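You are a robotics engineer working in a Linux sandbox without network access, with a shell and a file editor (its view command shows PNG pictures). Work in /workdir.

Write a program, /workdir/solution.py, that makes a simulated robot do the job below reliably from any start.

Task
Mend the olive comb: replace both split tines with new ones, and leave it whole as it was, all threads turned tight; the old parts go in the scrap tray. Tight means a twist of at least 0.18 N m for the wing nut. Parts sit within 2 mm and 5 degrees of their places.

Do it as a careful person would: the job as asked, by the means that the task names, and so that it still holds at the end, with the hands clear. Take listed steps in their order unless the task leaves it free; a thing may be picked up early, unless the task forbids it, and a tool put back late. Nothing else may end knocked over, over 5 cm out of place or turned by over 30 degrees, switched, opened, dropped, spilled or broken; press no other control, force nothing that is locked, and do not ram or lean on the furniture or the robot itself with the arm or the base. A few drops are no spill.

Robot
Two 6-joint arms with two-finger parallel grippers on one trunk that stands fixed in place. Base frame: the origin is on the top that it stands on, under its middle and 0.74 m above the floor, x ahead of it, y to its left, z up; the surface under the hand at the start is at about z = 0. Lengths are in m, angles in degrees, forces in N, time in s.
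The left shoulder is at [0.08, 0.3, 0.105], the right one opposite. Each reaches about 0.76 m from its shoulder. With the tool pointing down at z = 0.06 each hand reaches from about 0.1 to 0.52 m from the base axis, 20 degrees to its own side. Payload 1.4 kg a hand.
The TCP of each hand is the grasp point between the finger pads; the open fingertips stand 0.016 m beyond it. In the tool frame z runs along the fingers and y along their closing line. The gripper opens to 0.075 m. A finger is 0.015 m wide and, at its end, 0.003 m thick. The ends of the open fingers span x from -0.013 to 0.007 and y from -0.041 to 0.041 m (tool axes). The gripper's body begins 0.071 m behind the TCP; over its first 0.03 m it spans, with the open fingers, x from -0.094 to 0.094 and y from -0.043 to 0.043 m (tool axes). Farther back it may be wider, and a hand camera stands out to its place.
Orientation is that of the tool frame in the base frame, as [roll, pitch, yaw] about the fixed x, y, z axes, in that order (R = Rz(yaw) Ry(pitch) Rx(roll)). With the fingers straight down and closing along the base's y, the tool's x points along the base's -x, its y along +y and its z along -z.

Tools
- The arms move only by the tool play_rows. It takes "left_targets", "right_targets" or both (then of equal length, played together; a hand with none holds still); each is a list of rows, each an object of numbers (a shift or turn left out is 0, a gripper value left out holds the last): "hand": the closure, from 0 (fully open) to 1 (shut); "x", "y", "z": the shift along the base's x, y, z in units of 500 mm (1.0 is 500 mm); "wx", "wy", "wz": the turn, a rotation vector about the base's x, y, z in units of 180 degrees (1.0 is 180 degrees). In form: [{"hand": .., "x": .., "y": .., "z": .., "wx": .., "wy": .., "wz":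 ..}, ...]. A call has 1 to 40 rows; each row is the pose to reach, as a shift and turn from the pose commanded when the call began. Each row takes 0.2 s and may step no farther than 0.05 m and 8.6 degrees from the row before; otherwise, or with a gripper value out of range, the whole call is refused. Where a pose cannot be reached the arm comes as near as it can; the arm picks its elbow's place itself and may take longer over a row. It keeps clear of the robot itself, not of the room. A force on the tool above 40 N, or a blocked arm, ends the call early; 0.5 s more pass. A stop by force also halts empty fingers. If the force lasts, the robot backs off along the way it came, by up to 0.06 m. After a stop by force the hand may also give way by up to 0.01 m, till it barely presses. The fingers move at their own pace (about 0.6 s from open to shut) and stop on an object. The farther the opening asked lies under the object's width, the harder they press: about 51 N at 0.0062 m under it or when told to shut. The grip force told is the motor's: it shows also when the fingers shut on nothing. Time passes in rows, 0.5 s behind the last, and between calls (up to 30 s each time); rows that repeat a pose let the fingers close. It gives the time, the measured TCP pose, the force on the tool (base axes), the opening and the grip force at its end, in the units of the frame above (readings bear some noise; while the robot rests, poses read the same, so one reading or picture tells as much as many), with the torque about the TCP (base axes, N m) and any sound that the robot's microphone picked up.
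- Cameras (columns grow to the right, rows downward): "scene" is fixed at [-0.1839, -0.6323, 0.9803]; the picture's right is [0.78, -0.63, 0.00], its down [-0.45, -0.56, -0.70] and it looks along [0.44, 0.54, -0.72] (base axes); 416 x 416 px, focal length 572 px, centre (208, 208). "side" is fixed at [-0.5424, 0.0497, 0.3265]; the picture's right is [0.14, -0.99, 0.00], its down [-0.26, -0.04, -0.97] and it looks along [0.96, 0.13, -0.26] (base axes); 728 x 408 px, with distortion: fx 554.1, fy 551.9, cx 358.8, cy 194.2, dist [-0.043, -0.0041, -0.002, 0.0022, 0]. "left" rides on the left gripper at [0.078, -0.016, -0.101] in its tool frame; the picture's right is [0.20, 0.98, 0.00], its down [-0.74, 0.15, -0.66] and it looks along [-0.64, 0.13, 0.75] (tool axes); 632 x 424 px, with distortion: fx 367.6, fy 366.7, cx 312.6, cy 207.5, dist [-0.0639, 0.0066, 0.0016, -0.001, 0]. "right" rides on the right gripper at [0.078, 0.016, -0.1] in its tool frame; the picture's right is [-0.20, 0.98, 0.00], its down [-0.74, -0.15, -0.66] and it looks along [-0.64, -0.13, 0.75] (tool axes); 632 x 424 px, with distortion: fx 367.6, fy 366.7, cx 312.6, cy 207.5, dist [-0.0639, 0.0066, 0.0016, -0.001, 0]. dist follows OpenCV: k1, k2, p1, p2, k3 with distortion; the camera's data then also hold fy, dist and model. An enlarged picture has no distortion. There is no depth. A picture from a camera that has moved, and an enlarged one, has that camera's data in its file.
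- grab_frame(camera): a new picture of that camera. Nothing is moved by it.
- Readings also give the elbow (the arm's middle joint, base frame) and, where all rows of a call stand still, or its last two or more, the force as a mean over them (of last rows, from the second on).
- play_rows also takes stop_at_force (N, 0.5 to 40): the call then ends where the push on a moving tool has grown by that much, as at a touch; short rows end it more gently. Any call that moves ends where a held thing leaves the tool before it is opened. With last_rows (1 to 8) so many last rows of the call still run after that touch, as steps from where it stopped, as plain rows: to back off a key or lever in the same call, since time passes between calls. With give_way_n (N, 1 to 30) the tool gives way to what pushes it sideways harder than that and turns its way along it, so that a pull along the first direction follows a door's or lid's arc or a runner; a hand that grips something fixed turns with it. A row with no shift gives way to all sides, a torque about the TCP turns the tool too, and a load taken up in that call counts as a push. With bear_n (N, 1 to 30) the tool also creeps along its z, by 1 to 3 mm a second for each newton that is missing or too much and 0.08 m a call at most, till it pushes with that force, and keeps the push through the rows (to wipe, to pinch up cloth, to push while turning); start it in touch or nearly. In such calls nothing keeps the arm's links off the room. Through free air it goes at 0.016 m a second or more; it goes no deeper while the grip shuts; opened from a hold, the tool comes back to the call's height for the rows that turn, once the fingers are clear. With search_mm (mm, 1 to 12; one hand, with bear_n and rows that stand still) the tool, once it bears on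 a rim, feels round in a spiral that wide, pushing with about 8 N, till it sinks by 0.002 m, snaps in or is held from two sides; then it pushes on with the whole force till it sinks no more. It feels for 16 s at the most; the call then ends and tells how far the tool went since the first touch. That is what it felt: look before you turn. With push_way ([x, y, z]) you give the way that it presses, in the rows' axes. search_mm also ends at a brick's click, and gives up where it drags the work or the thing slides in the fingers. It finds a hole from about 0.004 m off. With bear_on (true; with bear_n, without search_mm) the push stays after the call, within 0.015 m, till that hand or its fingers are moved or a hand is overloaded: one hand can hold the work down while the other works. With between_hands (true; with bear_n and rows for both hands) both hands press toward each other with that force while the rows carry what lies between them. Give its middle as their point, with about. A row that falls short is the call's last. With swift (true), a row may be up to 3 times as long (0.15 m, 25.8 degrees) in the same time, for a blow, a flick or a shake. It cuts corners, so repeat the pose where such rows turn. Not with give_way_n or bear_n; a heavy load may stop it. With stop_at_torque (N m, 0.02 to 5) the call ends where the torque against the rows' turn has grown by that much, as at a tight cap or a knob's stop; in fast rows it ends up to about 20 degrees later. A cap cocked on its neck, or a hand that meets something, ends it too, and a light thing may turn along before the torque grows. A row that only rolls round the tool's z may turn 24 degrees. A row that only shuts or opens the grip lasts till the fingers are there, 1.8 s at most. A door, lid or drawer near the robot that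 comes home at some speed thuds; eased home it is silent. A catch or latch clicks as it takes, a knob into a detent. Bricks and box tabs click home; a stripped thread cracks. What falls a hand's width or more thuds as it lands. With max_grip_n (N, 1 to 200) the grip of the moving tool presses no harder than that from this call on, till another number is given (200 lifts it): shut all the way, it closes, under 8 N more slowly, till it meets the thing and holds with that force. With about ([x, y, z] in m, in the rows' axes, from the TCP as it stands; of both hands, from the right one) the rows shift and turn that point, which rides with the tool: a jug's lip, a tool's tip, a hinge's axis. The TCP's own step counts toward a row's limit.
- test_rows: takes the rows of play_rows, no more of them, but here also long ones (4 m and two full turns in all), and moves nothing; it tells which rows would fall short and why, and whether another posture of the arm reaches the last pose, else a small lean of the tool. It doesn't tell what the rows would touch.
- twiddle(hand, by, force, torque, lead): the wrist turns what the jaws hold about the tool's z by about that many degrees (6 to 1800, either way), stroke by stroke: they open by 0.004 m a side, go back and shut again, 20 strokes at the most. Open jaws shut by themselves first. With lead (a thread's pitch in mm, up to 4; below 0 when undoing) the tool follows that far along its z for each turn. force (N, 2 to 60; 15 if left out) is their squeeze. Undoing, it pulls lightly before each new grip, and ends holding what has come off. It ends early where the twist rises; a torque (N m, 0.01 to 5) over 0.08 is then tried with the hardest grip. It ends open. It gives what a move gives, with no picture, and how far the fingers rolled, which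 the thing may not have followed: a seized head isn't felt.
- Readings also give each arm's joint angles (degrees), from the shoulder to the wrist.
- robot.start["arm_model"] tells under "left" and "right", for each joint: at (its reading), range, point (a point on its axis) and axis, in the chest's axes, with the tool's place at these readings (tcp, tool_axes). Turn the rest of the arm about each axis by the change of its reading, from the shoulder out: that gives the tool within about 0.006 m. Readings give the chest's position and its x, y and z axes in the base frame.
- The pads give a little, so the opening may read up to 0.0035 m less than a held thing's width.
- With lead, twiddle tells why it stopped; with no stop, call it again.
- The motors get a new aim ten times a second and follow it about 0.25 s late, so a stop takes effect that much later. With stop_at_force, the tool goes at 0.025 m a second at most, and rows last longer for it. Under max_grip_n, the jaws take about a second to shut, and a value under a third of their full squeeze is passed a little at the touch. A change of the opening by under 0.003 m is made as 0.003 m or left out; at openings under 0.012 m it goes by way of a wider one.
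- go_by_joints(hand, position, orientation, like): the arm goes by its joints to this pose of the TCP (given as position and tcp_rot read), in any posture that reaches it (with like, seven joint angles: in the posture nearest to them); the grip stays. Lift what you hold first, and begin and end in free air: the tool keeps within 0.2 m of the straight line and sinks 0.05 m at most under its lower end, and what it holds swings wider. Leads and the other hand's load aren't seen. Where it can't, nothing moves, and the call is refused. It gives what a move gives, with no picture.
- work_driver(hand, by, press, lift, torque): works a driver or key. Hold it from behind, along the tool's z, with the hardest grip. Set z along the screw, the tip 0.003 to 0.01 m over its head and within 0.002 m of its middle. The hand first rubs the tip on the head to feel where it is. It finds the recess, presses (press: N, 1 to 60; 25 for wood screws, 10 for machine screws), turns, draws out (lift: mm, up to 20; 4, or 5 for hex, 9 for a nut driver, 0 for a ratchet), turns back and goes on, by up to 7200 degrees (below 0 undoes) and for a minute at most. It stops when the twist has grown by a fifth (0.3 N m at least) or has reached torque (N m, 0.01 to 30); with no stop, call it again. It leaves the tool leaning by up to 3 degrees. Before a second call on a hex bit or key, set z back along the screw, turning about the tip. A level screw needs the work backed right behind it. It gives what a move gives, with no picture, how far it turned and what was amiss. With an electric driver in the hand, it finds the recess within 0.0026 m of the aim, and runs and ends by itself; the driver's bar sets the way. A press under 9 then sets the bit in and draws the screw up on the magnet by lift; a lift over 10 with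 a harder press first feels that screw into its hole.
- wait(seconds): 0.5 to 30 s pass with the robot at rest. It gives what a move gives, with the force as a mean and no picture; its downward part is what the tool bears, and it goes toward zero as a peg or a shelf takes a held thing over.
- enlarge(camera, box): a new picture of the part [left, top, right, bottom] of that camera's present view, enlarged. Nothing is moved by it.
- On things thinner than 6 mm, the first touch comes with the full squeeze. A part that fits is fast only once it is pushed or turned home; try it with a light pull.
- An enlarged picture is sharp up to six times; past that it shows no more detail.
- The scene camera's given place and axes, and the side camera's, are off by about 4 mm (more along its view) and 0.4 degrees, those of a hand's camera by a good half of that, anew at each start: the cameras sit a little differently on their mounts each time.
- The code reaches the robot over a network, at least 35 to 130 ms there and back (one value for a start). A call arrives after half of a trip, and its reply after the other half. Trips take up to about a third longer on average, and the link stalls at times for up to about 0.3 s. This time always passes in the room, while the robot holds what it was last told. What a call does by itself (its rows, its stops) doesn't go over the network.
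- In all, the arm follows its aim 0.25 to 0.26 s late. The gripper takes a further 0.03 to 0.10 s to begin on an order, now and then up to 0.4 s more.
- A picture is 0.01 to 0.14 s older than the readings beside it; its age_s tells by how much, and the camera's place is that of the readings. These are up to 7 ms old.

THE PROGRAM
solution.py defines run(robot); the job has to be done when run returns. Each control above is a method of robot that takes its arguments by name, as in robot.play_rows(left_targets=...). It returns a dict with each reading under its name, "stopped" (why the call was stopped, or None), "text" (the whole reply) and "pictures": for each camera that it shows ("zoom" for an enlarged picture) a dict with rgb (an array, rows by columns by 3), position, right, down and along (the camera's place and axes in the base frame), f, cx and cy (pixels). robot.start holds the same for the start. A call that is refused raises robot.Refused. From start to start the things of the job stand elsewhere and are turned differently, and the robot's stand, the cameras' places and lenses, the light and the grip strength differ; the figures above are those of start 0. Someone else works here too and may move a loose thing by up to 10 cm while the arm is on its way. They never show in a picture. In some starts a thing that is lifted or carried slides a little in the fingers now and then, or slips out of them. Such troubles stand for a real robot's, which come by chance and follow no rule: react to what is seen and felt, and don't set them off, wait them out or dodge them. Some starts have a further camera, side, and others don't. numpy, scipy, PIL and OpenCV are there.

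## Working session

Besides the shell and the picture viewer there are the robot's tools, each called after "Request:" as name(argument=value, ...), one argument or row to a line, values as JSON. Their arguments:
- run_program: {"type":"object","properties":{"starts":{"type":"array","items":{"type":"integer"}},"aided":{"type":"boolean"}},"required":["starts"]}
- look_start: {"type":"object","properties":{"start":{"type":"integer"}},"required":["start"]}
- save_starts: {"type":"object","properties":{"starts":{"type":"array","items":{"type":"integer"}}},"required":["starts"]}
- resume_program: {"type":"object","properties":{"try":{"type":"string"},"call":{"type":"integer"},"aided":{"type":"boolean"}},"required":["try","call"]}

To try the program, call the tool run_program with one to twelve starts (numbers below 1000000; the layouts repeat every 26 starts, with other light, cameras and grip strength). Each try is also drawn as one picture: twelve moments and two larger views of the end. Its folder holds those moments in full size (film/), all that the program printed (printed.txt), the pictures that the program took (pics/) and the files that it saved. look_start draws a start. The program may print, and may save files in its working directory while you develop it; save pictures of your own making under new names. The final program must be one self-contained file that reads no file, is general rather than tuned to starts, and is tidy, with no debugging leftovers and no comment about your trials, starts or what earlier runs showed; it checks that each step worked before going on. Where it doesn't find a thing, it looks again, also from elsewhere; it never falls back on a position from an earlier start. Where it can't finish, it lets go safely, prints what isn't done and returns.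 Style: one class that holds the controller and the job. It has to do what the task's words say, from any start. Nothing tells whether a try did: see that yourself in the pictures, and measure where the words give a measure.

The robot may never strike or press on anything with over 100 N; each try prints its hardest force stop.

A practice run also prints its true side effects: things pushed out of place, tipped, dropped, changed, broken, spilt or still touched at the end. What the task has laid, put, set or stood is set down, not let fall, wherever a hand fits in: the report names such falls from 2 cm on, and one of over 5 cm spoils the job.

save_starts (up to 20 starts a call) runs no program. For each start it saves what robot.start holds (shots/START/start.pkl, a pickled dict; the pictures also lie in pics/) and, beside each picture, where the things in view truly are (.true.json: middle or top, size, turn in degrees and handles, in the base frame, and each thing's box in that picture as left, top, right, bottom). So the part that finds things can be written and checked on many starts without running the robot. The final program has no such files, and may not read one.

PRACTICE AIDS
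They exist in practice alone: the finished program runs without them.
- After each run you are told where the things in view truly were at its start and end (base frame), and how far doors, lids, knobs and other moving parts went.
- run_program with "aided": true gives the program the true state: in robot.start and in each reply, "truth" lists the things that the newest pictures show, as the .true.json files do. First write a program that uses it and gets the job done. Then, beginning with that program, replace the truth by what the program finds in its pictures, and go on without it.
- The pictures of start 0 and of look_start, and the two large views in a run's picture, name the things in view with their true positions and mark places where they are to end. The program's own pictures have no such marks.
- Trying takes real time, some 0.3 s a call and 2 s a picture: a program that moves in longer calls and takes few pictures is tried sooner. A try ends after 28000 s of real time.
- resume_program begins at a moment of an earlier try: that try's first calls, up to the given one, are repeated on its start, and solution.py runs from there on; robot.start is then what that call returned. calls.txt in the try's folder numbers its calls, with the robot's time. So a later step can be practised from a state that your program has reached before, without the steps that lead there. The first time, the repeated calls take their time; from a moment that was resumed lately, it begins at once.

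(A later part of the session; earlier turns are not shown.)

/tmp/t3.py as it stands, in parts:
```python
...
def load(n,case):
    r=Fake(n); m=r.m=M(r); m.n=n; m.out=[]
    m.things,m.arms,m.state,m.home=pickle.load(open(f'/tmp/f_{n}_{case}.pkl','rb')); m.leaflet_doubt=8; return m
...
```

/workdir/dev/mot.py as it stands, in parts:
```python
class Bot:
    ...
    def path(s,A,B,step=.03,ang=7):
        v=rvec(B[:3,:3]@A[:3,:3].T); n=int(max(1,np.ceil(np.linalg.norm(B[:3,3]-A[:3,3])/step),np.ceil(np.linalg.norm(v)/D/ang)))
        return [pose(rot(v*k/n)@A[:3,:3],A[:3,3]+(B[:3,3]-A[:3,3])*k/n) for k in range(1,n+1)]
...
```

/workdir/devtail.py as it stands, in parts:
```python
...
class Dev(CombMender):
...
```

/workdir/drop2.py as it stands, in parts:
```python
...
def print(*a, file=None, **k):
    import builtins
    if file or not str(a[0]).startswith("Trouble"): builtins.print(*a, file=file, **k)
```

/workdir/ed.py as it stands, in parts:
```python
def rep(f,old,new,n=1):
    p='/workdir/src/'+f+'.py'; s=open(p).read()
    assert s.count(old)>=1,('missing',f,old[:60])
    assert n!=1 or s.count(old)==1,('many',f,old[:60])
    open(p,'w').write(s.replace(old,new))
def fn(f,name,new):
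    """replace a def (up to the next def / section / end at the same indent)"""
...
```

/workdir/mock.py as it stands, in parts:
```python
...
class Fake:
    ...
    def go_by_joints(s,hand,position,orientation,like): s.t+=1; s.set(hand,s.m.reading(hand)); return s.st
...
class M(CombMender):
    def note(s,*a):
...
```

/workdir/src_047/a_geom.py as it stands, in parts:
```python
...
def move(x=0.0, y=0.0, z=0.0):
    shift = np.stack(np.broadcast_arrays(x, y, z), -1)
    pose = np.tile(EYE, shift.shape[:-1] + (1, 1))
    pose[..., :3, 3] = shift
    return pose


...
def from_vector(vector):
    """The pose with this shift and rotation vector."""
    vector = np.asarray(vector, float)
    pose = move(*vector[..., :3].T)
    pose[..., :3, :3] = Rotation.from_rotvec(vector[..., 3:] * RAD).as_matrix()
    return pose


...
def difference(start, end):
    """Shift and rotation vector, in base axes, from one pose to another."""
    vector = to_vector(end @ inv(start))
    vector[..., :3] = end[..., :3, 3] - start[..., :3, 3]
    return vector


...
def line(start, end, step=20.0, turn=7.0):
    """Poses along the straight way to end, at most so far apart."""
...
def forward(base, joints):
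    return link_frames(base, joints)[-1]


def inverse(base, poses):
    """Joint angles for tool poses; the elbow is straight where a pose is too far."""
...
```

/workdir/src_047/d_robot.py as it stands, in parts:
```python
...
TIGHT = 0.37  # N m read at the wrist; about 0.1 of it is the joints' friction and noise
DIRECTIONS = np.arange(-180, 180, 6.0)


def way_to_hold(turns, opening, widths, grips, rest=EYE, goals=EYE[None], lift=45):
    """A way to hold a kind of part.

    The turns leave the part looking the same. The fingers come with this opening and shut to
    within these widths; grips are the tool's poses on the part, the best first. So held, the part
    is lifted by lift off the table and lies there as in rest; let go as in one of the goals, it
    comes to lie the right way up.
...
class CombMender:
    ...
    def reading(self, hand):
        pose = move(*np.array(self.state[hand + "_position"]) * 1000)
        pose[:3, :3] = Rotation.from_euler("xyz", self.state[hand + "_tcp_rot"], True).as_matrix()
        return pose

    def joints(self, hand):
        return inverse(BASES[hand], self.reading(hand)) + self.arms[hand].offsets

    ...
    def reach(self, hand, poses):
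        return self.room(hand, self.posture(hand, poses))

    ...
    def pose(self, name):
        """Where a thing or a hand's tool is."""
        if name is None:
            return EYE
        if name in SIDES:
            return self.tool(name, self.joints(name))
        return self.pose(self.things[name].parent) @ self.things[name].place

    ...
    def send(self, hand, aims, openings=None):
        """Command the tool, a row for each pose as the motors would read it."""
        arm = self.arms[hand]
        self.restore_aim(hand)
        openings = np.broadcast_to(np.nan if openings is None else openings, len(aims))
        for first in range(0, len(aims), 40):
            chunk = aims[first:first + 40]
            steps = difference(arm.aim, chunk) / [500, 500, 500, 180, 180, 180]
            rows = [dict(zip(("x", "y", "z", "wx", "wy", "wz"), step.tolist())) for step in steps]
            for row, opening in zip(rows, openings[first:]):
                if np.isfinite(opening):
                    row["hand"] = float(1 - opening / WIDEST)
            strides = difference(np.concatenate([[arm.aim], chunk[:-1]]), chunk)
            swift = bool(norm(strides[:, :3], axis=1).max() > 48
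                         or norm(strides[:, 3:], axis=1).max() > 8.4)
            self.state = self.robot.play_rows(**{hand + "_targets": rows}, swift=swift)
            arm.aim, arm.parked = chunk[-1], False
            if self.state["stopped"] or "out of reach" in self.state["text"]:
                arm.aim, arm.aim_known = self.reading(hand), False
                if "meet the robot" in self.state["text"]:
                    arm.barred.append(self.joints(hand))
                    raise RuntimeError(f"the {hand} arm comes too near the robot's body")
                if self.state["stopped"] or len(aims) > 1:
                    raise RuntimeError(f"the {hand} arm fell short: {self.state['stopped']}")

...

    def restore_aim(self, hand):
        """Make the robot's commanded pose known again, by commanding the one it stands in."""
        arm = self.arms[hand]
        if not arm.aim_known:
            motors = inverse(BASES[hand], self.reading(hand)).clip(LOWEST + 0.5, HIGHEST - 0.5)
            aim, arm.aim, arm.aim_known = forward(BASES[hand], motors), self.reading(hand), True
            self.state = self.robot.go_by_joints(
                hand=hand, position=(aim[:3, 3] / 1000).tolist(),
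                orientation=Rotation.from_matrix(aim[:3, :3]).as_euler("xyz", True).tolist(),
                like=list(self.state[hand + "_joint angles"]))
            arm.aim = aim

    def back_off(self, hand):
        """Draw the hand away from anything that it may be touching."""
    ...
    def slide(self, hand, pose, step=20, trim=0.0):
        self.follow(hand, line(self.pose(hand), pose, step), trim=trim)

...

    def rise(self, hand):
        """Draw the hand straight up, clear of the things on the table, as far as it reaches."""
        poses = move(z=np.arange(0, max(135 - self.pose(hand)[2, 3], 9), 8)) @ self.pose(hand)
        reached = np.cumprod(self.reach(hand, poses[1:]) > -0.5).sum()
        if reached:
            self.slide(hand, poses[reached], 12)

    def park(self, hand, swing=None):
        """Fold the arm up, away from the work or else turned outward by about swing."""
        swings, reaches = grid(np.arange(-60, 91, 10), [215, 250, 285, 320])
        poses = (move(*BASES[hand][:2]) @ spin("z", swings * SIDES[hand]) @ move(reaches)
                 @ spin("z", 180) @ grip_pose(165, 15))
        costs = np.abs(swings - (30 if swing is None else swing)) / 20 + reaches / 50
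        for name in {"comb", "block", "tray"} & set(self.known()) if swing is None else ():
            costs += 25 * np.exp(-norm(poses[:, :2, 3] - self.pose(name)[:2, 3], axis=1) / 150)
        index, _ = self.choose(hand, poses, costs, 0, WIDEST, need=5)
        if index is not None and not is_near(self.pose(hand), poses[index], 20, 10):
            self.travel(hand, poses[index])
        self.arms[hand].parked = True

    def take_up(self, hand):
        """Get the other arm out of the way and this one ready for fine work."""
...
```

```bash
cd /workdir && cat src/f_job.py | tail -n +421
```

```text
        while step < len(way) - 1 and not tight and dragged < 8:
            step = min(step + (1 if max(twists[-2:]) > 0.18 else 2), len(way) - 1)
            self.follow(hand, way[[step]], press=HOLD_DOWN)
            twists.append(self.state[hand + "_ft_torque"][2])
            if twists[-1] > 0.3 or twists[-1] > 0.2 and len(twists) % 4 == 0:
                self.see(hand, "comb")
                dragged = wrap(heading - yaw_of(self.pose("comb")))
            # The fewer readings a mean has, the more it must show.
            twist = max(np.mean(twists[-4:]), np.mean(twists[-2:]) - 0.08, twists[-1] - 0.14)
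            # Once the comb slides along the twist cannot grow, so a smaller margin has to do.
            tight = twist > (TIGHT if dragged < 3.5 else TIGHT - 0.09)
            self.twists = getattr(self, "twists", []) + ["%.0f:%.2f" % (-angles[step], twists[-1]) + (",%.0f" % dragged if dragged > 0.5 else "")]  # DEV
        self.note("tighten", name, "z %.1f" % self.things[name].place[2, 3], tight, *getattr(self, "twists", [])); self.twists = []  # DEV
        end = way[max(step - (twists[-1] > 0.2), 0)]
        self.follow(hand, np.array([end] * 3), press=np.linspace(HOLD_DOWN, 0, 3))
        turned, back = min(angles[step] + dragged, 0), 0 if tight or dragged >= 8 else 180
        self.attach(name, "comb", self.screw(name, turned) @ self.pose(name))
        self.follow(hand, self.way_back(name, end, back), NUT_OPENING)
        if dragged >= 8 and not tight:
            raise RuntimeError(f"the comb turns with the {name}")
        return tight

    def still_fits(self, name, plan):
        merits = self.stroke_merits(plan.hand, name, self.things[name].place[0, 3], plan.tilt)
        return merits[DIRECTIONS == plan.middle][0] > -1

    def undo(self, name):
        """Turn a nut off its stud; it ends in the hand."""
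        nut, plan = self.things[name], None
        for _ in range(20):
            if not plan or not self.still_fits(name, plan):
                plan = self.prepare_strokes(name, nut.place[0, 3])
            firm = nut.place[2, 3] < NUT_SEAT + 0.25
            start, angle = self.grip_nut(name, plan, 1, firm)
            if nut.place[2, 3] + angle * PITCH / 360 < THREAD_END - 0.9:
                self.turn(plan.hand, name, start, angle, -180, HOLD_DOWN if firm else 4)
                continue
            end = self.turn(plan.hand, name, start, angle)
            if self.comes_off(plan.hand, name, end):
                return self.slide(plan.hand, move(z=NUT_LIFT - 7) @ end)
            self.follow(plan.hand, self.way_back(name, end, -180), NUT_OPENING)
        raise RuntimeError(f"the {name} does not come off")

    def start_thread(self, name, x):
        """Set a nut on its stud and turn it until the thread holds it."""
        plan = self.prepare_strokes(name, x)
        hand = self.pick(name, "comb", lambda: None, [plan.hand], [plan.grip])
        for _ in range(4):
            place = move(x, 0, THREAD_END) @ spin("z", plan.middle + 90 - yaw_of(self.pose("comb")))
            self.approach(hand, "comb", place, NUT_LIFT - 8)
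            trim = self.hover(hand, move(z=5) @ place, 1.0)
            start = self.tool_for(hand, self.pose("comb") @ place)
            if self.sinks(hand, start[2, 3] - 3, trim) > 6:
                raise RuntimeError(f"the {name} does not go onto its stud")
            self.things[name].parent, self.things[name].place = "comb", place
            end = self.turn(hand, name, start, -184)
            if not self.comes_off(hand, name, end):
                return self.follow(hand, self.way_back(name, end, 180), NUT_OPENING)
            self.slide(hand, move(z=NUT_LIFT - 7) @ end)
        raise RuntimeError(f"the {name} does not take its thread")

    def do_up(self, name, tight):
        """Turn a nut down until it is tight, or else until it is just short of the bar."""
        nut, plan = self.things[name], None
        for _ in range(22):
            if not plan or not self.still_fits(name, plan):
                plan = self.prepare_strokes(name, nut.place[0, 3])
            firm = tight and nut.place[2, 3] < NUT_SEAT + 1.4
            start, angle = self.grip_nut(name, plan, -1, firm)
            free = (NUT_SEAT + 0.4 - nut.place[2, 3]) * 360 / PITCH
            if not tight and free > angle:
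                return self.turn(plan.hand, name, start, min(free, -1), 0)
            if not firm:
                self.turn(plan.hand, name, start, angle, 180)
            elif self.tighten(plan.hand, name, start, angle):
                return None
        raise RuntimeError(f"the {name} does not get tight")

    # ---- sliding the comb

    def slide_way(self, goal):
        """Poses through which the comb slides freely to goal, straight or round a bend, if any."""
        here, filling = self.level("comb"), self.shape("comb").spheres[::7]
        halfway = flatten(here + (goal - here) / 2)
        for x, y in ((0, 0), (20, 0), (0, 25), (0, -25), (45, 0)):
            bend = halfway @ move(x, y)
            way = np.vstack([[here], line(here, bend, 8, 3), line(bend, goal, 8, 3)])
            gaps = self.gaps(apply(way, filling[:, :3]), filling[:, 3], self.family("comb"))
            if gaps.min() > min(gaps[0] - 1, 8):
                return way
            if gaps[-1] == gaps.min():
                break
        return None

    def plan_slide(self, goal):
        """The way, the hand and the grip on the comb's head for sliding it to goal, if any."""
        way = self.slide_way(goal)
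        x, yaw, tilt = grid([-113, 113], [0, 180], [0, 7, 14, 21, 30])
        grips, best = move(x) @ spin("z", yaw) @ grip_pose(16, tilt), Record(cost=np.inf)
        for hand in SIDES if way is not None else ():
            poses = np.vstack([way[::3], move(z=[0, 55]) @ goal])
            joints = self.posture(hand, poses[:, None] @ grips)
            reached = self.room(hand, joints).min(0) > 2
            costs = np.where(reached, 0 if self.arms[hand].calibrated else 5, np.inf)
            for index in np.flatnonzero(reached):
                if self.clearance(hand, joints[:, index], 62, self.family("comb")).min() < 3:
                    costs[index] = np.inf
            index, cost = self.choose(hand, way[0] @ grips, costs, 55, 62)
            if cost < best.cost:
                best = Record(cost=cost, way=way, hand=hand, grip=grips[index])
        return best if np.isfinite(best.cost) else None

    def slide_comb(self, plan):
        hand = plan.hand
        self.note("slide comb by", np.r_[plan.way[-1][:2, 3] - plan.way[0][:2, 3], wrap(yaw_of(plan.way[-1]) - yaw_of(plan.way[0]))].round(), hand, plan.grip[0, 3].round(), lean_of(plan.grip).round())  # DEV
        self.take_up(hand)
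        self.slide(hand, self.approach(hand, "comb", plan.grip, 55, 62))
        self.grip(hand, 0)
        if not 44 < self.opening(hand) < 51:
            raise RuntimeError("the fingers did not close rightly on the comb")
        way = self.slide_way(plan.way[-1])
        if way is None:
            raise RuntimeError("the comb's way is not free")
        way = way @ inv(self.level("comb")) @ self.pose("comb")
        self.follow(hand, move(z=1) @ way @ plan.grip)
        self.things["comb"].place = way[-1]
        self.grip(hand, 62)
        self.slide(hand, move(z=55) @ self.pose(hand))
        self.see(hand, "comb")

    def shift_comb(self, about, sizes, planner=None):
        """Slide the comb to a place as little off about as can be; tells whether it did.

        Places are tried that lie so many mm off it; planner(margin) has to have a plan there.
        """
        comb, shifts = self.things["comb"], self.rng.normal(0, [1, 1, 0.4], (len(sizes), 3))
        shifts *= (sizes / norm(shifts * [1, 1, 2.5], axis=1))[:, None]
        before, table = comb.place, self.table_outline()
        for x, y, yaw in shifts if self.plan_slide(self.level("comb")) else ():
            goal = move(x, y) @ about @ spin("z", yaw)
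            ends = apply(goal, [(-80, 0, 0), (80, 0, 0)])[:, :2]
            if (table.find_simplex(ends) >= 0).all() and self.slide_way(goal) is not None:
                comb.place = goal
                suits, comb.place = not planner or planner(1.5), before
                plan = suits and self.plan_slide(goal)
                if plan:
                    self.slide_comb(plan)
                    return True
        return False

    def arrange(self, planner, part=None):
        """A plan from planner(margin) with its hand ready; the part or the comb may be moved."""
        for _ in range(6):
            plan = planner(0)
            if plan:
                exact = self.arms[plan.hand].calibrated
                self.take_up(plan.hand)
                if exact:
                    return plan
            elif not (part and self.relay(part, planner)
                      or self.shift_comb(self.level("comb"), np.geomspace(15, 180, 300), planner)):
                break
        return None

    def plan_work(self, margin):
        """The plan for the first nut, if both nuts can be turned and the bar can be lifted."""
        plans = [self.plan_strokes(name, x, 0.5 + margin) for name, x in zip(NUTS, STUD_PLACES)]
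        takes, opening = self.level("bar") @ HANDLING["bar"].grips, HANDLING["bar"].opening
        costs = (self.choose(hand, takes, np.zeros(len(takes)), 90, opening, skip=["bar", *NUTS])[1]
                 for hand in SIDES)
        return plans[0] if all(plans) and min(costs) < 8 else None

    # ---- the job

    def survey(self):
        self.find("leaflet", "comb", "block", "tray")
        self.home = self.level("comb")
        plans = [self.plan_strokes(name, x) for name, x in zip(NUTS, STUD_PLACES)]
        hands = [plan.hand for plan in plans if plan] + ["left" if self.home[1, 3] > 0 else "right"]
        self.take_up(hands[0])
        self.inspect(hands[0], "leaflet")
        self.leaflet_doubt = 8
        worst = sorted(self.orange, key=lambda name: np.mean(self.orange[name]))
        self.note("orange", [(name, len(v), round(float(np.mean(v)), 2)) for name, v in self.orange.items()])  # DEV
        self.split = {name: self.things[name].place[0, 3] for name in worst[:2]}
        for name in self.split:
            self.things[name].kind = "split"

    def lay_aside(self, name):
        thing = self.things[name]
        if thing.kind == "nut" and thing.parent == "comb":
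            self.undo(name)
        if thing.parent is not None:
            hand = self.pick(name, None, lambda: self.table_spots(name))
            self.lay_down(hand, None, self.table_spots(name))

    def scrap(self, name):
        if self.things[name].parent != "tray":
            spots = self.tray_spots()
            hand = self.pick(name, "tray", lambda: spots)
            self.lay_down(hand, "tray", spots)
            if not self.in_tray(hand, name):
                self.lose(name)

    def fit(self, name, x, z, lower):
        """Take a part to its place in the comb, and put it in with lower(hand, place)."""
        if self.things[name].parent != "comb":
            hand = self.pick(name, "comb", lambda: self.comb_spots(name, x, z))
            place = self.bring(hand, "comb", self.comb_spots(name, x, z))
            if not lower(hand, place):
                raise RuntimeError(f"the {name} does not go into its place")
            self.release(hand, "comb", place)
            if not self.sits(hand, name):
                self.lose(name)

    def fit_nut(self, name, x, tight):
        nut = self.things[name]
        if nut.parent == "comb" and nut.place[2, 3] > THREAD_END - 0.3:
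            self.lay_aside(name)
        if nut.parent != "comb":
            self.start_thread(name, x)
        self.do_up(name, tight)

    def return_comb(self):
        near = is_near(self.home @ move(58), self.level("comb") @ move(58), 28, 17)
        if not near and not self.shift_comb(self.home, np.linspace(0, 32, 150)):
            raise RuntimeError("no way to slide the comb back")

    def steps(self):
        """The job as its steps in order: what each is called, and the call that does it."""
        yield "find the parts", self.survey
        yield "set the comb within reach", self.arrange, self.plan_work
        for name in (*NUTS, "bar"):
            yield f"take off the {name}", self.lay_aside, name
        for name in self.split:
            yield f"scrap split {name}", self.scrap, name
        for name, x in zip(SPARES, self.split.values()):
            yield f"fit the {name}", self.fit, name, x, TINE_SEAT, self.plug_in
        yield "fit the bar", self.fit, "bar", 0, BAR_SEAT, self.slip_on
        # The bar rests on the tines' collars and would tip under one tight nut.
        yield f"run down the {NUTS[0]}", self.fit_nut, NUTS[0], STUD_PLACES[0], False
        for name, x in zip(NUTS[::-1], STUD_PLACES[::-1]):
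            yield f"tighten the {name}", self.fit_nut, name, x, True
        yield "put the comb back in its place", self.return_comb

    def lies_rightly(self, name):
        """Whether a loose part lies the right way up on the table; its pose is then made true."""
        kind, last = self.things[name].kind, self.lost.get(name, self.pose(name))
        alike = self.pose(name) @ FALLEN[kind][0].turns
        for pose in sorted(alike, key=lambda pose: -pose[:, 0] @ last[:, 0]):
            true = flatten(pose @ inv(HANDLING[kind].rest)) @ HANDLING[kind].rest
            if is_near(pose, true, 5, 11):
                self.put(name, None, true)
                return True
        return False

    def lies_free(self, name):
        spheres = moved(self.pose(name), self.shape(name).spheres)
        gap, = self.gaps(spheres[None, :, :3], spheres[:, 3], [name])
        return gap > 12 and self.plan_carry(name)

    def plan_rescue(self, name, margin=0):
        """Choose a way to hold a fallen part; gives the plan for taking it so, if there is one."""
        thing = self.things[name]
        for thing.hold in FALLEN[thing.kind]:
            plan = self.plan_carry(name, None, self.table_spots(name), margin=margin)
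            if plan:
                return plan
        thing.hold = None
        return None

    def retrieve(self, hand, name):
        """Find a part that has gone astray, and see that it lies free and the right way up."""
        thing = self.things[name]
        for _ in range(5):
            if thing.hold:
                self.lost[name], thing.hold = self.pose(name), None
            if not self.seek(hand, name):
                if thing.kind != "split":
                    raise RuntimeError(f"cannot find the {name}")
                print(f"Perhaps not scrapped: split {name} cannot be seen anywhere.")
                self.put(name, "tray", move(z=TRAY_FLOOR) @ LYING)
            if thing.parent:
                return
            rightly = self.lies_rightly(name)
            self.note("fallen", name, rightly, "z %.0f lean %.0f" % (self.pose(name)[2, 3], lean_of(self.pose(name))))  # DEV
            if rightly and (self.lies_free(name) or not self.plan_rescue(name)):
                return
            if not self.arrange(partial(self.plan_rescue, name)):
                raise RuntimeError(f"the {name} has fallen where it cannot be gripped")
            spots = partial(self.table_spots, name, thing.hold.goals)
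            hand = self.pick(name, None, spots)
            self.lay_down(hand, None, spots())
        raise RuntimeError(f"the {name} cannot be laid the right way up")

    def free_hand(self, hand):
        """Raise a hand off the work, with its part only if it still holds that."""
        for name in self.children(hand):
            if not self.grips(hand, name) and not self.see_held(hand):
                self.lost[name], thing = self.pose(name), self.things[name]
                thing.parent = thing.place = thing.hold = None
        if not self.children(hand):
            self.grip(hand, min(self.opening(hand) + 10, WIDEST))
        self.rise(hand)

    def recover(self, again):
        """Get the hands free after a mishap, and find what has gone astray."""
        working = [hand for hand in SIDES if not self.arms[hand].parked]
        for hand in working:
            self.free_hand(hand)
        for hand in SIDES:
            if again and hand not in working:
                self.park(hand, 80)
        for name in [name for name in self.lost if self.things[name].kind not in HANDLING]:
            self.find(name)
            del self.lost[name]
        for hand in working:
            for name in self.children(hand):
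                if again or name in (*NUTS, "bar") or self.lost:
                    self.set_down(hand, name)
                if again:  # it may have been misjudged, so it is looked for afresh
                    self.lost[name] = self.pose(name)
        for name in list(self.lost):
            hand = max(SIDES, key=lambda hand: (self.arms[hand].calibrated, hand in working))
            self.take_up(hand)
            self.retrieve(hand, name)
            del self.lost[name]

    def finish(self, hand):
        self.lost.clear()
        if not self.arms[hand].parked:
            self.free_hand(hand)
            for name in self.children(hand):
                self.set_down(hand, name)
            self.park(hand)

    def insist(self, step, *arguments):
        """Do a step, setting things right and trying again when it goes wrong."""
        for attempt in range(9):
            self.variety = attempt // 2
            try:
                if attempt:
                    self.recover(again=attempt % 3 == 0)
                step(*arguments)
                return True
            except (RuntimeError, ValueError, self.robot.Refused) as trouble:
                print(f"Trouble: {trouble}")
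                self.trouble()  # DEV
        return False

    def mend(self):
        for title, *call in self.steps():
            if self.checkpoint(title):  # DEV
                continue  # DEV
            if not self.insist(*call):
                print(f"Not done: {title}, and all that follows.")
                break
        else:
            print("The comb is mended.")
        for hand in SIDES:
            self.insist(self.finish, hand)


def run(robot):
    CombMender(robot).mend()
```

```bash
cd /workdir && tail -30 runs/047_start632/log.txt | cut -c1-220; cat solution.py | head -80; cat build.py
```

```text
238 418 TROUBLE Refused: it found no way there; nothing moved ['insist', 'recover', 'free_hand', 'grips', 'grip', 'restore_aim', 'call', 'call', '_answer']
239 420 closed on tine 2 10.4
240 420 TEXT None time_s: 420.5 | left_position: [0.1789, -0.1457, 0.0365] | left_tcp_rot: [158.6, -26.5, 19.2] | left_ft_force: [0.5, 3.3, 1.0] | left_ft_torque: [-0.04, 0.11, -0.04] | left_gripper_width: 0.0104 | left_
240 420 TROUBLE RuntimeError: the left arm comes too near the robot's body ['insist', 'recover', 'free_hand', 'rise', 'slide', 'follow', 'play', 'command', 'send']
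241 420 TROUBLE Refused: it found no way there; nothing moved ['insist', 'recover', 'free_hand', 'grips', 'grip', 'restore_aim', 'call', 'call', '_answer']
242 422 closed on tine 2 10.4
243 422 TEXT None time_s: 422.4 | left_position: [0.1789, -0.1457, 0.0365] | left_tcp_rot: [158.6, -26.5, 19.2] | left_ft_force: [1.0, 3.1, -0.2] | left_ft_torque: [-0.05, 0.11, 0.0] | left_gripper_width: 0.0104 | left_g
243 422 TROUBLE RuntimeError: the left arm comes too near the robot's body ['insist', 'recover', 'free_hand', 'rise', 'slide', 'follow', 'play', 'command', 'send']
244 422 TROUBLE Refused: it found no way there; nothing moved ['insist', 'recover', 'free_hand', 'grips', 'grip', 'restore_aim', 'call', 'call', '_answer']
245 423 closed on tine 2 10.4
246 424 TEXT None time_s: 424.3 | left_position: [0.1789, -0.1457, 0.0365] | left_tcp_rot: [158.6, -26.5, 19.2] | left_ft_force: [1.0, 3.3, 0.5] | left_ft_torque: [-0.01, 0.11, -0.03] | left_gripper_width: 0.0104 | left_
246 424 TROUBLE RuntimeError: the left arm comes too near the robot's body ['insist', 'recover', 'free_hand', 'rise', 'slide', 'follow', 'play', 'command', 'send']
247 424 TROUBLE Refused: it found no way there; nothing moved ['insist', 'finish', 'free_hand', 'grips', 'grip', 'restore_aim', 'call', 'call', '_answer']
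248 425 closed on tine 2 10.4
249 426 TEXT None time_s: 426.2 | left_position: [0.1789, -0.1457, 0.0365] | left_tcp_rot: [158.6, -26.5, 19.2] | left_ft_force: [0.4, 3.4, 0.9] | left_ft_torque: [-0.03, 0.1, -0.04] | left_gripper_width: 0.0104 | left_g
249 426 TROUBLE RuntimeError: the left arm comes too near the robot's body ['insist', 'recover', 'free_hand', 'rise', 'slide', 'follow', 'play', 'command', 'send']
250 426 TROUBLE Refused: it found no way there; nothing moved ['insist', 'recover', 'free_hand', 'grips', 'grip', 'restore_aim', 'call', 'call', '_answer']
251 427 closed on tine 2 10.4
252 428 TEXT None time_s: 428.1 | left_position: [0.1789, -0.1457, 0.0365] | left_tcp_rot: [158.6, -26.5, 19.2] | left_ft_force: [0.4, 4.1, 0.6] | left_ft_torque: [-0.08, 0.12, -0.01] | left_gripper_width: 0.0104 | left_
252 428 TROUBLE RuntimeError: the left arm comes too near the robot's body ['insist', 'recover', 'free_hand', 'rise', 'slide', 'follow', 'play', 'command', 'send']
253 428 TROUBLE Refused: it found no way there; nothing moved ['insist', 'recover', 'free_hand', 'grips', 'grip', 'restore_aim', 'call', 'call', '_answer']
254 429 closed on tine 2 10.4
255 430 TEXT None time_s: 429.9 | left_position: [0.1789, -0.1457, 0.0365] | left_tcp_rot: [158.6, -26.5, 19.2] | left_ft_force: [1.0, 3.2, 1.0] | left_ft_torque: [-0.02, 0.12, -0.02] | left_gripper_width: 0.0104 | left_
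255 430 TROUBLE RuntimeError: the left arm comes too near the robot's body ['insist', 'recover', 'free_hand', 'rise', 'slide', 'follow', 'play', 'command', 'send']
256 430 TROUBLE Refused: it found no way there; nothing moved ['insist', 'recover', 'free_hand', 'grips', 'grip', 'restore_aim', 'call', 'call', '_answer']
257 431 closed on tine 2 10.4
258 432 TEXT None time_s: 431.8 | left_position: [0.1789, -0.1457, 0.0365] | left_tcp_rot: [158.6, -26.5, 19.2] | left_ft_force: [0.5, 3.1, 0.3] | left_ft_torque: [-0.04, 0.09, 0.0] | left_gripper_width: 0.0104 | left_gr
258 432 TROUBLE RuntimeError: the left arm comes too near the robot's body ['insist', 'recover', 'free_hand', 'rise', 'slide', 'follow', 'play', 'command', 'send']
259 432 TROUBLE Refused: it found no way there; nothing moved ['insist', 'recover', 'free_hand', 'grips', 'grip', 'restore_aim', 'call', 'call', '_answer']
259 432 ===== end
import numpy as np
def run(robot):
    g=np.random.default_rng(0)
    def ok(*steps): return "meet" not in robot.test_rows(left_targets=[dict(zip(("x","y","z","wx","wy","wz"),(np.array(s)/[500,500,500,180,180,180]).tolist())) for s in steps])["text"]
    print(robot.start["text"][-150:])
    print("up",[(z,int(ok([0,0,z,0,0,0]))) for z in (-3,-1,1,2,4,6,8,12,20,30,45)])
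    for a in range(6): print("axis",a,[int(ok(np.eye(6)[a]*s)) for s in (-8,-4,-2,-1,1,2,4,8)])
    for size in (1,2,4,8):
        R=[np.r_[g.normal(0,size,2),size,g.normal(0,size/3,3)] for _ in range(25)]
        print("size",size,"step",np.mean([ok(r) for r in R]),"then rise",np.mean([ok(*[r+[0,0,z,0,0,0] for z in (0,6,18,30,42,54,66,78,90)]) for r in R]))
"""build.py [final] [stop=TITLE] [troubles=N] [resume=RUN:CALL] [extra=file]"""
import sys,re,base64,zlib,glob
o=dict((a.split('=',1)+[1])[:2] for a in sys.argv[1:])
parts=[open(f).read().strip('\n') for f in sorted(glob.glob('/workdir/src/?_*.py'))]
src=''
for p in parts: src+=('' if not src else '\n\n' if p.startswith(' ') else '\n\n\n')+p
src+='\n'
if 'final' in o:
    src=''.join(l for l in src.splitlines(True) if '# DEV' not in l)
else:
    saved=''
    if 'resume' in o:
        r,c=o['resume'].split(':'); d,=glob.glob(f'/workdir/runs/{r}*'); saved=base64.b64encode(zlib.compress(open(f'{d}/k/cp{int(c):04d}.pkl','rb').read())).decode(); print('resume',d.split('/')[-1],c)
    src+=f"\nSAVED={saved!r}\nSTOP={o.get('stop','')!r}\nTROUBLES={o.get('troubles',0)}\n"+open('/workdir/devtail.py').read()
    if 'extra' in o: src+=open(o['extra']).read()
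compile(src,'solution.py','exec'); open('/workdir/solution.py','w').write(src); print(len(src.splitlines()),'lines')
```

```bash
cd /workdir && python3 build.py final && sed -n 1,135p src/a_geom.py; cat devtail.py
```

```text
2464 lines
"""Mend the olive comb: nuts off, keeper bar off, swap the split tines, bar on, nuts tight.

Lengths are in millimetres and angles in degrees; poses are 4 x 4 matrices, and most helpers
take whole arrays of them. Things are found by matching solid models to the pictures, and every
motion is planned against those models.
"""
from functools import lru_cache, partial
from types import SimpleNamespace as Record

import cv2
import numpy as np
from numpy.linalg import inv, norm
from scipy.optimize import least_squares
from scipy.sparse.csgraph import dijkstra
from scipy.spatial import Delaunay
from scipy.spatial.distance import cdist
from scipy.spatial.transform import Rotation

# ---------------------------------------------------------------------------------- geometry

RAD = np.pi / 180
EYE = np.eye(4)


def move(x=0.0, y=0.0, z=0.0):
    shift = np.stack(np.broadcast_arrays(x, y, z), -1)
    pose = np.tile(EYE, shift.shape[:-1] + (1, 1))
    pose[..., :3, 3] = shift
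    return pose


def spin(axis, angle):
    i, j = {"x": (1, 2), "y": (2, 0), "z": (0, 1)}[axis]
    pose = np.tile(EYE, np.shape(angle) + (1, 1))
    pose[..., i, i] = pose[..., j, j] = np.cos(np.radians(angle))
    pose[..., j, i] = np.sin(np.radians(angle))
    pose[..., i, j] = -pose[..., j, i]
    return pose


def planar(x, y, yaw):
    return move(x, y) @ spin("z", yaw)


def from_vector(vector):
    """The pose with this shift and rotation vector."""
    vector = np.asarray(vector, float)
    pose = move(*vector[..., :3].T)
    pose[..., :3, :3] = Rotation.from_rotvec(vector[..., 3:] * RAD).as_matrix()
    return pose


def to_vector(pose):
    turn = Rotation.from_matrix(pose[..., :3, :3]).as_rotvec() / RAD
    return np.concatenate([pose[..., :3, 3], turn], -1)


def difference(start, end):
    """Shift and rotation vector, in base axes, from one pose to another."""
    vector = to_vector(end @ inv(start))
    vector[..., :3] = end[..., :3, 3] - start[..., :3, 3]
    return vector


def eased(steps):
    """Shares of a way that is so many steps long, with half a step at either end."""
    count = max(int(np.ceil(steps)), 1)
    return np.minimum((np.arange(count + 1) + 0.5) / count, 1)


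def line(start, end, step=20.0, turn=7.0):
    """Poses along the straight way to end, at most so far apart."""
    way = difference(start, end)
    parts = from_vector(eased(max(norm(way[:3]) / step, norm(way[3:]) / turn))[:, None] * way)
    parts[:, :3, :3] = parts[:, :3, :3] @ start[:3, :3]
    parts[:, :3, 3] += start[:3, 3]
    return parts


def is_near(start, end, shift, turn):
    way = difference(start, end)
    return norm(way[:3]) < shift and norm(way[3:]) < turn


def apply(pose, points):
    """Points (rows) taken through one pose or through each of many."""
    points = np.asarray(points, float)
    shift = pose[..., :3, 3] if points.ndim == 1 else pose[..., None, :3, 3]
    return points @ np.swapaxes(pose[..., :3, :3], -1, -2) + shift


def wrap(angle, period=360):
    return (angle + period / 2) % period - period / 2


def yaw_of(pose):
    return np.arctan2(pose[..., 1, 0], pose[..., 0, 0]) / RAD


def lean_of(pose):
    return np.arccos(np.clip(pose[..., 2, 2], -1, 1)) / RAD


def flatten(pose):
    return planar(pose[0, 3], pose[1, 3], yaw_of(pose))


def grid(*axes):
    """Every combination of the values given, as one flat array for each."""
    return [values.ravel().astype(float) for values in np.meshgrid(*axes, indexing="ij")]


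def shortest_path(lengths, linked):
    """Nodes on a way from node 0 to node 1, testing only the links that it would use."""
    for _ in range(70):
        totals, before = dijkstra(lengths, indices=0, return_predecessors=True)
        if not np.isfinite(totals[1]):
            break
        path = [1]
        while path[0]:
            path.insert(0, before[path[0]])
        blocked = [(i, j) for i, j in zip(path, path[1:]) if not linked(i, j)]
        if not blocked:
            return cut_short(path, linked)
        for i, j in blocked:
            lengths[i, j] = lengths[j, i] = np.inf
    return None


def cut_short(path, linked):
    """A way through nodes without those that it can skip."""
    if len(path) < 3:
        return path
    onward = next((k for k in range(len(path) - 1, 1, -1) if linked(path[0], path[k])), 1)
    return path[:1] + cut_short(path[onward:], linked)

import pickle, os, time, base64, zlib, traceback
class Counted:
    def __init__(s, robot, n):
        s.robot, s.n, s.start, s.Refused, s.t, s.last, s.log = robot, n, robot.start, robot.Refused, robot.start["time_s"], None, []
    def __getattr__(s, k):
        def call(**a):
            s.n += 1
            r = s.last = getattr(s.robot, k)(**a); s.t = r.get("time_s", s.t)
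            s.log.append((s.n, k, a, {q: v for q, v in r.items() if q != "pictures"}))
            if r.get("stopped") or any(w in r.get("text", "") for w in ("leant", "sound", "thud", "out of reach", "left the")):
                s.dev.note("TEXT", r.get("stopped"), r["text"][:200].replace("\n", " | "))
            return r
        return call
class Dev(CombMender):
    KEEP = ("things", "arms", "lenses", "whites", "orange", "split", "lost", "home", "leaflet_doubt", "free_space", "rng")
    def __init__(s, robot):
        s.logf = open("log.txt", "w"); os.makedirs("k", exist_ok=True); s.view = None; s.skip = None; s.cpu = time.process_time()
        np.set_printoptions(precision=2, suppress=True, linewidth=200)
        saved = pickle.loads(zlib.decompress(base64.b64decode(SAVED))) if SAVED else None
        robot = Counted(robot, saved["n"] if saved else 0); robot.dev = s
        if saved:
            now = robot.start; robot.start = dict(now, pictures=saved["lenses"])
        CombMender.__init__(s, robot)
        if saved:
            for k, t in saved["things"].items():
                t.__dict__.update(dict(s.things[k].__dict__, **t.__dict__))
                pass
            for h, a in saved["arms"].items(): a.__dict__.update(dict(s.arms[h].__dict__, **a.__dict__))
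            saved["lost"] = dict.fromkeys(saved["lost"]) if isinstance(saved["lost"], set) else saved["lost"]; saved["troubles"] = 0
            s.skip = saved.pop("title"); saved.pop("n"); s.__dict__.update(saved)
    def note(s, *a):
        print("%d %.0f" % (s.robot.n, s.robot.t), *a, file=s.logf, flush=True)
    def tamper(s,hand,seat,trim): return seat
    def flush(s):
        v = s.view
        if v is not None:
            im = np.clip(v.image[..., ::-1], 0, 255).astype(np.uint8)
            for P, w in getattr(v, "marks", [])[-2:]:
                for p, t in zip(P * 16, w):
                    cv2.circle(im, (int(p[0]), int(p[1])), 14, (255, 255, 0) if t > .4 else (255, 0, 255), -1, cv2.LINE_AA, 4)
            cv2.imwrite("k/%04d.jpg" % v.n, im)
    def keep(s, view):
        s.flush(); s.view = view; view.n = s.robot.n
        pic = s.robot.last["pictures"]["zoom"]
        pickle.dump(dict(things=s.things, arms=s.arms, state={k: v for k, v in s.state.items() if k != "pictures"}, camera=view.camera, white=view.white, truth=s.robot.last.get("truth"),
                         pic=dict(pic, rgb=cv2.imencode(".jpg", pic["rgb"], [1, 97, cv2.IMWRITE_JPEG_SAMPLING_FACTOR, cv2.IMWRITE_JPEG_SAMPLING_FACTOR_444])[1])), open("k/%04d.pkl" % view.n, "wb"))
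    def checkpoint(s, title):
        if s.skip:
            if s.skip != title:
                return True
            s.skip = None
        s.note("=====", title, "cpu %.0f" % (time.process_time() - s.cpu))
        d = {k: v for k, v in s.__dict__.items() if k not in ("robot", "state", "logf", "view", "skip", "cpu")}
        d["lenses"] = {k: dict(v, rgb=v["rgb"] * 0) for k, v in s.lenses.items()}
        pickle.dump(dict(d, title=title, n=s.robot.n), open("k/cp%04d.pkl" % s.robot.n, "wb"))
        if STOP and title.startswith(STOP):
            raise KeyboardInterrupt
    def trouble(s):
        s.note("TROUBLE", traceback.format_exc().strip().split("\n")[-1], [l.split()[-1] for l in traceback.format_exc().split("\n") if ", in " in l])
        s.troubles = getattr(s, "troubles", 0) + 1
        if s.troubles > TROUBLES:
            raise KeyboardInterrupt
def run(robot):
    m = Dev(robot)
    try:
        m.mend()
    except KeyboardInterrupt:
        print("stopped for study")
    except Exception:
        m.note(traceback.format_exc()); print(traceback.format_exc()[-300:])
    m.note("===== end"); m.flush(); pickle.dump(m.robot.log, open("calls.pkl", "wb"))
```

```bash
cd /workdir && cat ed.py && cat > /tmp/e1.py <<'EOF'
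import sys; sys.path.insert(0,'/workdir')
from ed import *
rep('a_geom','from functools import','from contextlib import suppress\nfrom functools import')
rep('d_robot','''DIRECTIONS = np.arange(-180, 180, 6.0)
''','''DIRECTIONS = np.arange(-180, 180, 6.0)
OWN_BODY = "meet the robot"  # in the robot's reply when it keeps an arm off its own body


def as_rows(start, poses):
    """Poses as the robot's rows: shifts and turns from start."""
    steps = difference(start, poses) / [500, 500, 500, 180, 180, 180]
    return [dict(zip(("x", "y", "z", "wx", "wy", "wz"), step.tolist())) for step in steps]
''')
rep('d_robot','''            steps = difference(arm.aim, chunk) / [500, 500, 500, 180, 180, 180]
            rows = [dict(zip(("x", "y", "z", "wx", "wy", "wz"), step.tolist())) for step in steps]
''','''            rows = as_rows(arm.aim, chunk)
''')
rep('d_robot','if "meet the robot" in self.state["text"]:','if OWN_BODY in self.state["text"]:')
fn('d_robot','restore_aim','''    def restore_aim(self, hand):
        """Make the robot's commanded pose known again, by commanding the one it stands in."""
        arm = self.arms[hand]
        if not arm.aim_known:
            motors = inverse(BASES[hand], self.reading(hand)).clip(LOWEST + 0.5, HIGHEST - 0.5)
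            arm.aim = forward(BASES[hand], motors)
            with suppress(self.robot.Refused):  # it is tried anew before the next move
                self.state = self.robot.go_by_joints(
                    hand=hand, position=(arm.aim[:3, 3] / 1000).tolist(),
                    orientation=list(Rotation.from_matrix(arm.aim[:3, :3]).as_euler("xyz", True)),
                    like=list(self.state[hand + "_joint angles"]))
                arm.aim_known = True
''')
fn('d_robot','rise','''    def rise(self, hand):
        """Draw the hand up, clear of the things on the table, as far as it reaches."""
        lifts = move(z=np.arange(0, max(135 - self.pose(hand)[2, 3], 9), 8))
        reached = np.cumprod(self.reach(hand, lifts[1:] @ self.pose(hand)) > -0.5).sum()
        if reached and self.arms[hand].barred:
            self.edge_away(hand, lifts[reached])
        elif reached:
            self.slide(hand, lifts[reached] @ self.pose(hand), 12)

    def edge_away(self, hand, shift):
        """Shift the hand by the straightest way that the robot finds clear of its own body."""
        aim = self.arms[hand].aim
        for size in np.linspace(0, 1, 40):
            stray = from_vector(size * self.rng.normal(0, [10, 10, 10, 6, 6, 6]))
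            way = line(aim, shift @ aim @ stray, 10)
            verdict = self.robot.test_rows(**{hand + "_targets": as_rows(aim, way)})
            self.note("edge", size, OWN_BODY in verdict["text"])  # DEV
            if OWN_BODY not in verdict["text"]:
                break
        self.send(hand, way)
''')
EOF
python3 /tmp/e1.py; grep -n "orientation=" src/*.py; grep -n "=====" runs/047_start632/log.txt | tail -5; python3 build.py troubles=25 resume=047_start632:213
```

```text
def rep(f,old,new,n=1):
    p='/workdir/src/'+f+'.py'; s=open(p).read()
    assert s.count(old)>=1,('missing',f,old[:60])
    assert n!=1 or s.count(old)==1,('many',f,old[:60])
    open(p,'w').write(s.replace(old,new))
def fn(f,name,new):
    """replace a def (up to the next def / section / end at the same indent)"""
    import re
    p='/workdir/src/'+f+'.py'; s=open(p).read()
    m=re.search(r'^( *)def '+name+r'\(',s,re.M); assert m,('missing',f,name)
    ind=m.group(1); e=re.compile(r'\n+(?=^ {0,%d}[^ \n)])'%len(ind),re.M).search(s,m.end())
    end=e.start() if e else len(s.rstrip('\n'))
    a=m.start()
    if not new.strip(): s=s[:a].rstrip('\n')+s[end:]
    else: s=s[:a]+new.strip('\n')+s[end:]
    open(p,'w').write(s)
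src/d_robot.py:351:                    orientation=list(Rotation.from_matrix(arm.aim[:3, :3]).as_euler("xyz", True)),
55:38 66 ===== take off the first nut cpu 37
144:139 234 ===== take off the second nut cpu 45
228:200 363 ===== take off the bar cpu 50
238:213 383 ===== scrap split tine 2 cpu 51
291:259 432 ===== end
resume 047_start632 213
2596 lines
```

```bash
cd /workdir && cat > /tmp/e2.py <<'EOF'
import sys; sys.path.insert(0,'/workdir')
from ed import *
fn('d_robot','restore_aim','''    def restore_aim(self, hand):
        """Make the robot's commanded pose known again, by commanding the one it stands in."""
        arm = self.arms[hand]
        if not arm.aim_known:
            motors = inverse(BASES[hand], self.reading(hand)).clip(LOWEST + 0.5, HIGHEST - 0.5)
            arm.aim = forward(BASES[hand], motors)
            angles = Rotation.from_matrix(arm.aim[:3, :3]).as_euler("xyz", True)
            with suppress(self.robot.Refused):  # it is tried anew before the next move
                self.state = self.robot.go_by_joints(
                    hand=hand, position=(arm.aim[:3, 3] / 1000).tolist(),
                    orientation=angles.tolist(), like=list(self.state[hand + "_joint angles"]))
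                arm.aim_known = True
''')
EOF
python3 /tmp/e2.py; python3 build.py troubles=25 resume=047_start632:213; sed -n 238,262p runs/047_start632/log.txt | cut -c1-200
```

```text
resume 047_start632 213
2596 lines
213 383 ===== scrap split tine 2 cpu 51
213 383 pick tine 2 left cost 6.9 rank 0
215 388 match left comb q 0.78 n 189 [-0.7  2.   1.5  0.6  0.1  0.2] False
215 388 match left comb q 0.37 n 213 [-1.1 -0.9 -0.2 -0.  -0.   1.4] False
215 388 match left comb q 0.33 n 166 [ 1.6  0.3  0.5 -0.1 -0.2 -1.2] False
221 395 closed on tine 2 10.4
223 397 closed on tine 2 10.4
223 397 put tine 2 lean 78 cost 2.6
225 401 match left tine 2 q 0.46 n 115 [-0.3 -0.5  0.6 -0.1  0.4 -0. ] False
225 401 match left tine 2 q 0.39 n 123 [-5.3 -0.7 -2.5 -0.1 11.4 -0.1] True
226 401 match left tray q 0.54 n 112 [-0.2  3.5  2.5  0.3 -0.  -1. ] False
226 401 match left tray q 0.53 n 112 [-0.1  3.5  2.6  0.2 -0.  -1. ] True
228 403 match left tray q 0.54 n 168 [ 2.5  4.   3.4  0.2 -0.7 -1.2] False
228 403 match left tray q 0.53 n 168 [ 2.5  4.1  3.4  0.2 -0.7 -1.2] True
230 408 match left tray q 0.72 n 196 [-1.1  5.6  0.9  0.7  0.3  0.8] False
232 414 match left tine 2 q 0.49 n 115 [-0.4 -0.7  0.6 -0.2  0.6  0. ] False
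232 414 match left tine 2 q 0.40 n 119 [-5.6 -1.  -2.6 -0.4 11.8 -0. ] True
233 415 closed on tine 2 10.4
234 417 TEXT None time_s: 416.7 | left_position: [0.1788, -0.1458, 0.0363] | left_tcp_rot: [158.6, -26.6, 19.2] | left_ft_force: [-0.1, 3.8, 2.0] | left_ft_torque: [0.05, 0.18, 0.04] | left_gripper_wi
234 417 TROUBLE RuntimeError: the left arm comes too near the robot's body ['insist', 'scrap', 'lay_down', 'slide', 'follow', 'play', 'command', 'send']
235 417 TROUBLE Refused: it found no way there; nothing moved ['insist', 'recover', 'free_hand', 'grips', 'grip', 'restore_aim', 'call', 'call', '_answer']
236 418 closed on tine 2 10.4
237 418 TEXT None time_s: 418.5 | left_position: [0.1789, -0.1457, 0.0366] | left_tcp_rot: [158.6, -26.5, 19.2] | left_ft_force: [0.8, 2.2, -0.2] | left_ft_torque: [0.0, 0.08, -0.01] | left_gripper_wi
237 418 TROUBLE RuntimeError: the left arm comes too near the robot's body ['insist', 'recover', 'free_hand', 'rise', 'slide', 'follow', 'play', 'command', 'send']
238 418 TROUBLE Refused: it found no way there; nothing moved ['insist', 'recover', 'free_hand', 'grips', 'grip', 'restore_aim', 'call', 'call', '_answer']
```

Request:
resume_program(
  try="047_start632",
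  call=213,
)

```text
start 632: the program ran to its end; ended at 956 s after 397 calls; force stops 0; side effects: none; picture: runs/050_start632/film.png
truly, at the start (base frame, m): olive comb middle [0.363, 0.114, 0.026], turned -154.0 degrees; tine middle [0.469, 0.165, 0.058], turned -154.0 degrees; tine middle [0.594, 0.417, 0.054], turned -135.0 degrees; tine middle [0.426, 0.144, 0.058], turned -154.0 degrees; tine middle [0.404, 0.134, 0.058], turned -154.0 degrees; tine middle [0.559, 0.382, 0.054], turned -135.0 degrees; tine middle [0.361, 0.113, 0.058], turned -154.0 degrees; keeper bar middle [0.415, 0.139, 0.036], turned -154.0 degrees; wing nut middle [0.51, 0.185, 0.053], turned -154.0 degrees; wing nut middle [0.32, 0.094, 0.053], turned -154.0 degrees; split tine middle [0.447, 0.155, 0.058], turned -154.0 degrees; split tine middle [0.382, 0.124, 0.058], turned -154.0 degrees; scrap tray top [0.195, -0.143, 0.004], turned -129.0 degrees; scrap tray middle [0.195, -0.143, 0.014], turned -129.0 degrees; leaflet middle [0.609, 0.044, 0.133], turned -141.0 degrees
truly, at the end (base frame, m): olive comb middle [0.352, 0.123, 0.026], turned -154.0 degrees; tine middle [0.458, 0.176, 0.058], turned -154.0 degrees; tine middle [0.437, 0.165, 0.058], turned -169.0 degrees; tine middle [0.415, 0.154, 0.058], turned -155.0 degrees; tine middle [0.393, 0.143, 0.058], turned -155.0 degrees; tine middle [0.372, 0.133, 0.058], turned 148.0 degrees; tine middle [0.35, 0.122, 0.058], turned -152.0 degrees; keeper bar middle [0.405, 0.149, 0.036], turned -153.0 degrees; wing nut middle [0.498, 0.195, 0.053], turned -84.0 degrees; wing nut middle [0.31, 0.102, 0.053], turned 119.0 degrees; split tine middle [0.174, -0.144, 0.01], turned -108.0 degrees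; split tine middle [0.21, -0.135, 0.01], turned 103.0 degrees; scrap tray top [0.195, -0.143, 0.004], turned -129.0 degrees; scrap tray middle [0.195, -0.143, 0.014], turned -129.0 degrees
The comb is mended.
```

```bash
cd /workdir && grep -n "TROUBLE\|edge\|TEXT" runs/050_start632/log.txt | cut -c1-200; head -40 runs/050_start632/log.txt | cut -c1-140
```

```text
213 383 ===== scrap split tine 2 cpu 0
213 383 pick tine 2 left cost 6.9 rank 0
215 388 match left comb q 0.78 n 189 [-0.9  1.5  1.6  0.6  0.1  0.3] False
215 388 match left comb q 0.36 n 214 [-1.7 -1.3 -0.3 -0.1 -0.4  1.6] False
215 388 match left comb q 0.32 n 162 [ 0.9  0.2  0.3 -0.2 -0.  -1.4] False
217 391 closed on tine 2 9.9
219 394 closed on tine 2 9.9
219 394 put tine 2 lean 78 cost 1.4
221 398 match left tine 2 q 0.56 n 112 [-0.9 -0.2  0.2 -0.4  0.1  0.2] False
221 398 match left tine 2 q 0.35 n 119 [-0.8  0.  -3.6 -0.2  0.7  0.1] True
222 398 match left tray q 0.53 n 115 [-0.3  2.3  1.5 -0.2  0.  -1.9] False
222 398 match left tray q 0.54 n 115 [-0.4  2.4  1.5 -0.3  0.  -1.9] True
224 400 match left tray q 0.61 n 108 [ 3.3 -1.2 -1.  -0.   0.2 -0. ] False
224 400 match left tray q 0.40 n 115 [-4.7 -1.5 -1.8 -0.4  0.3  1.6] True
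226 402 match left tine 2 q 0.54 n 114 [-0.2 -0.1 -0.1 -0.2 -0.1  0.1] False
226 402 match left tine 2 q 0.34 n 118 [ 1.   0.2 -3.3  0.   0.8 -0. ] True
227 403 closed on tine 2 9.9
233 413 COUNT 0 1
233 413 ===== scrap split tine 5 cpu 4
233 413 pick tine 5 left cost 8.6 rank 0
235 419 match left comb q 0.80 n 191 [-1.5 -0.7  1.9  0.6  0.1  0. ] False
235 419 match left comb q 0.62 n 207 [10.3 -0.5 -1.7  0.7 -0.5 -0.8] False
235 419 match left comb q 0.38 n 275 [ 8.5 -3.  -0.1  0.3 -0.2 -3.1] False
235 419 match left comb q 0.65 n 187 [-9.4  1.1  0.5 -0.3  0.8  0.9] False
235 419 match left comb q 0.34 n 219 [ 0.4 -1.3  0.3 -0.1 -0.  -0.9] False
237 422 closed on tine 5 9.299999999999999
239 424 closed on tine 5 10.200000000000001
239 424 put tine 5 lean 70 cost 2.7
241 429 match left tine 5 q 0.54 n 110 [ 0.1  0.3 -0.   0.6  0.2 -0.3] False
241 429 match left tine 5 q 0.37 n 114 [ 0.3  0.5 -3.3  0.5  2.8 -0.3] True
242 429 match left tray q 0.47 n 129 [-0.7  0.4 -1.3 -0.   0.1 -3.2] False
242 429 match left tray q 0.44 n 129 [-1.7  0.4 -0.5 -0.1  0.1 -3.7] True
244 432 match left tray q 0.48 n 166 [-1.  -4.   1.9 -0.2 -0.8 -1.5] False
244 432 match left tray q 0.58 n 166 [-3.2 -6.2  4.2  0.5 -1.1 -0. ] True
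246 436 match left tray q 0.72 n 242 [-5.6  8.6 -1.8  0.3  0.5  0.6] False
248 440 match left tine 5 q 0.57 n 110 [ 0.1 -0.1  0.   0.  -0.  -0. ] False
248 440 match left tine 5 q 0.57 n 110 [ 0.2 -0.1  0.1  0.  -0.1 -0. ] True
249 441 closed on tine 5 10.1
255 451 COUNT 1 2
255 451 ===== fit the first spare cpu 9
```

```bash
cd /workdir && python3 - <<'EOF'
import pickle
d='runs/047_start632/k/'
cp=pickle.load(open(d+'cp0213.pkl','rb')); k=pickle.load(open(d+'0232.pkl','rb'))
cp['things'],cp['arms'],cp['n']=k['things'],k['arms'],234
print({n:t.parent for n,t in cp['things'].items()})
pickle.dump(cp,open(d+'cp0234.pkl','wb'))
EOF
cat > x_632.py <<'EOF'

_scrap=Dev.scrap
def scrap(s,name):
    if not getattr(s,"once",0):
        s.once=1; a=s.arms["left"]; a.aim,a.aim_known=s.reading("left"),False; a.barred.append(s.joints("left")); raise RuntimeError("body (replayed)")
    return _scrap(s,name)
Dev.scrap=scrap
EOF
python3 build.py troubles=25 resume=047_start632:234 extra=x_632.py "stop=fit the first"
```

```text
{'leaflet': None, 'comb': None, 'block': None, 'tray': None, 'bar': None, 'first nut': None, 'second nut': None, 'first spare': 'block', 'second spare': 'block', 'tine 1': 'comb', 'tine 2': 'left', 'tine 3': 'comb', 'tine 4': 'comb', 'tine 5': 'comb', 'tine 6': 'comb'}
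resume 047_start632 234
2603 lines
```

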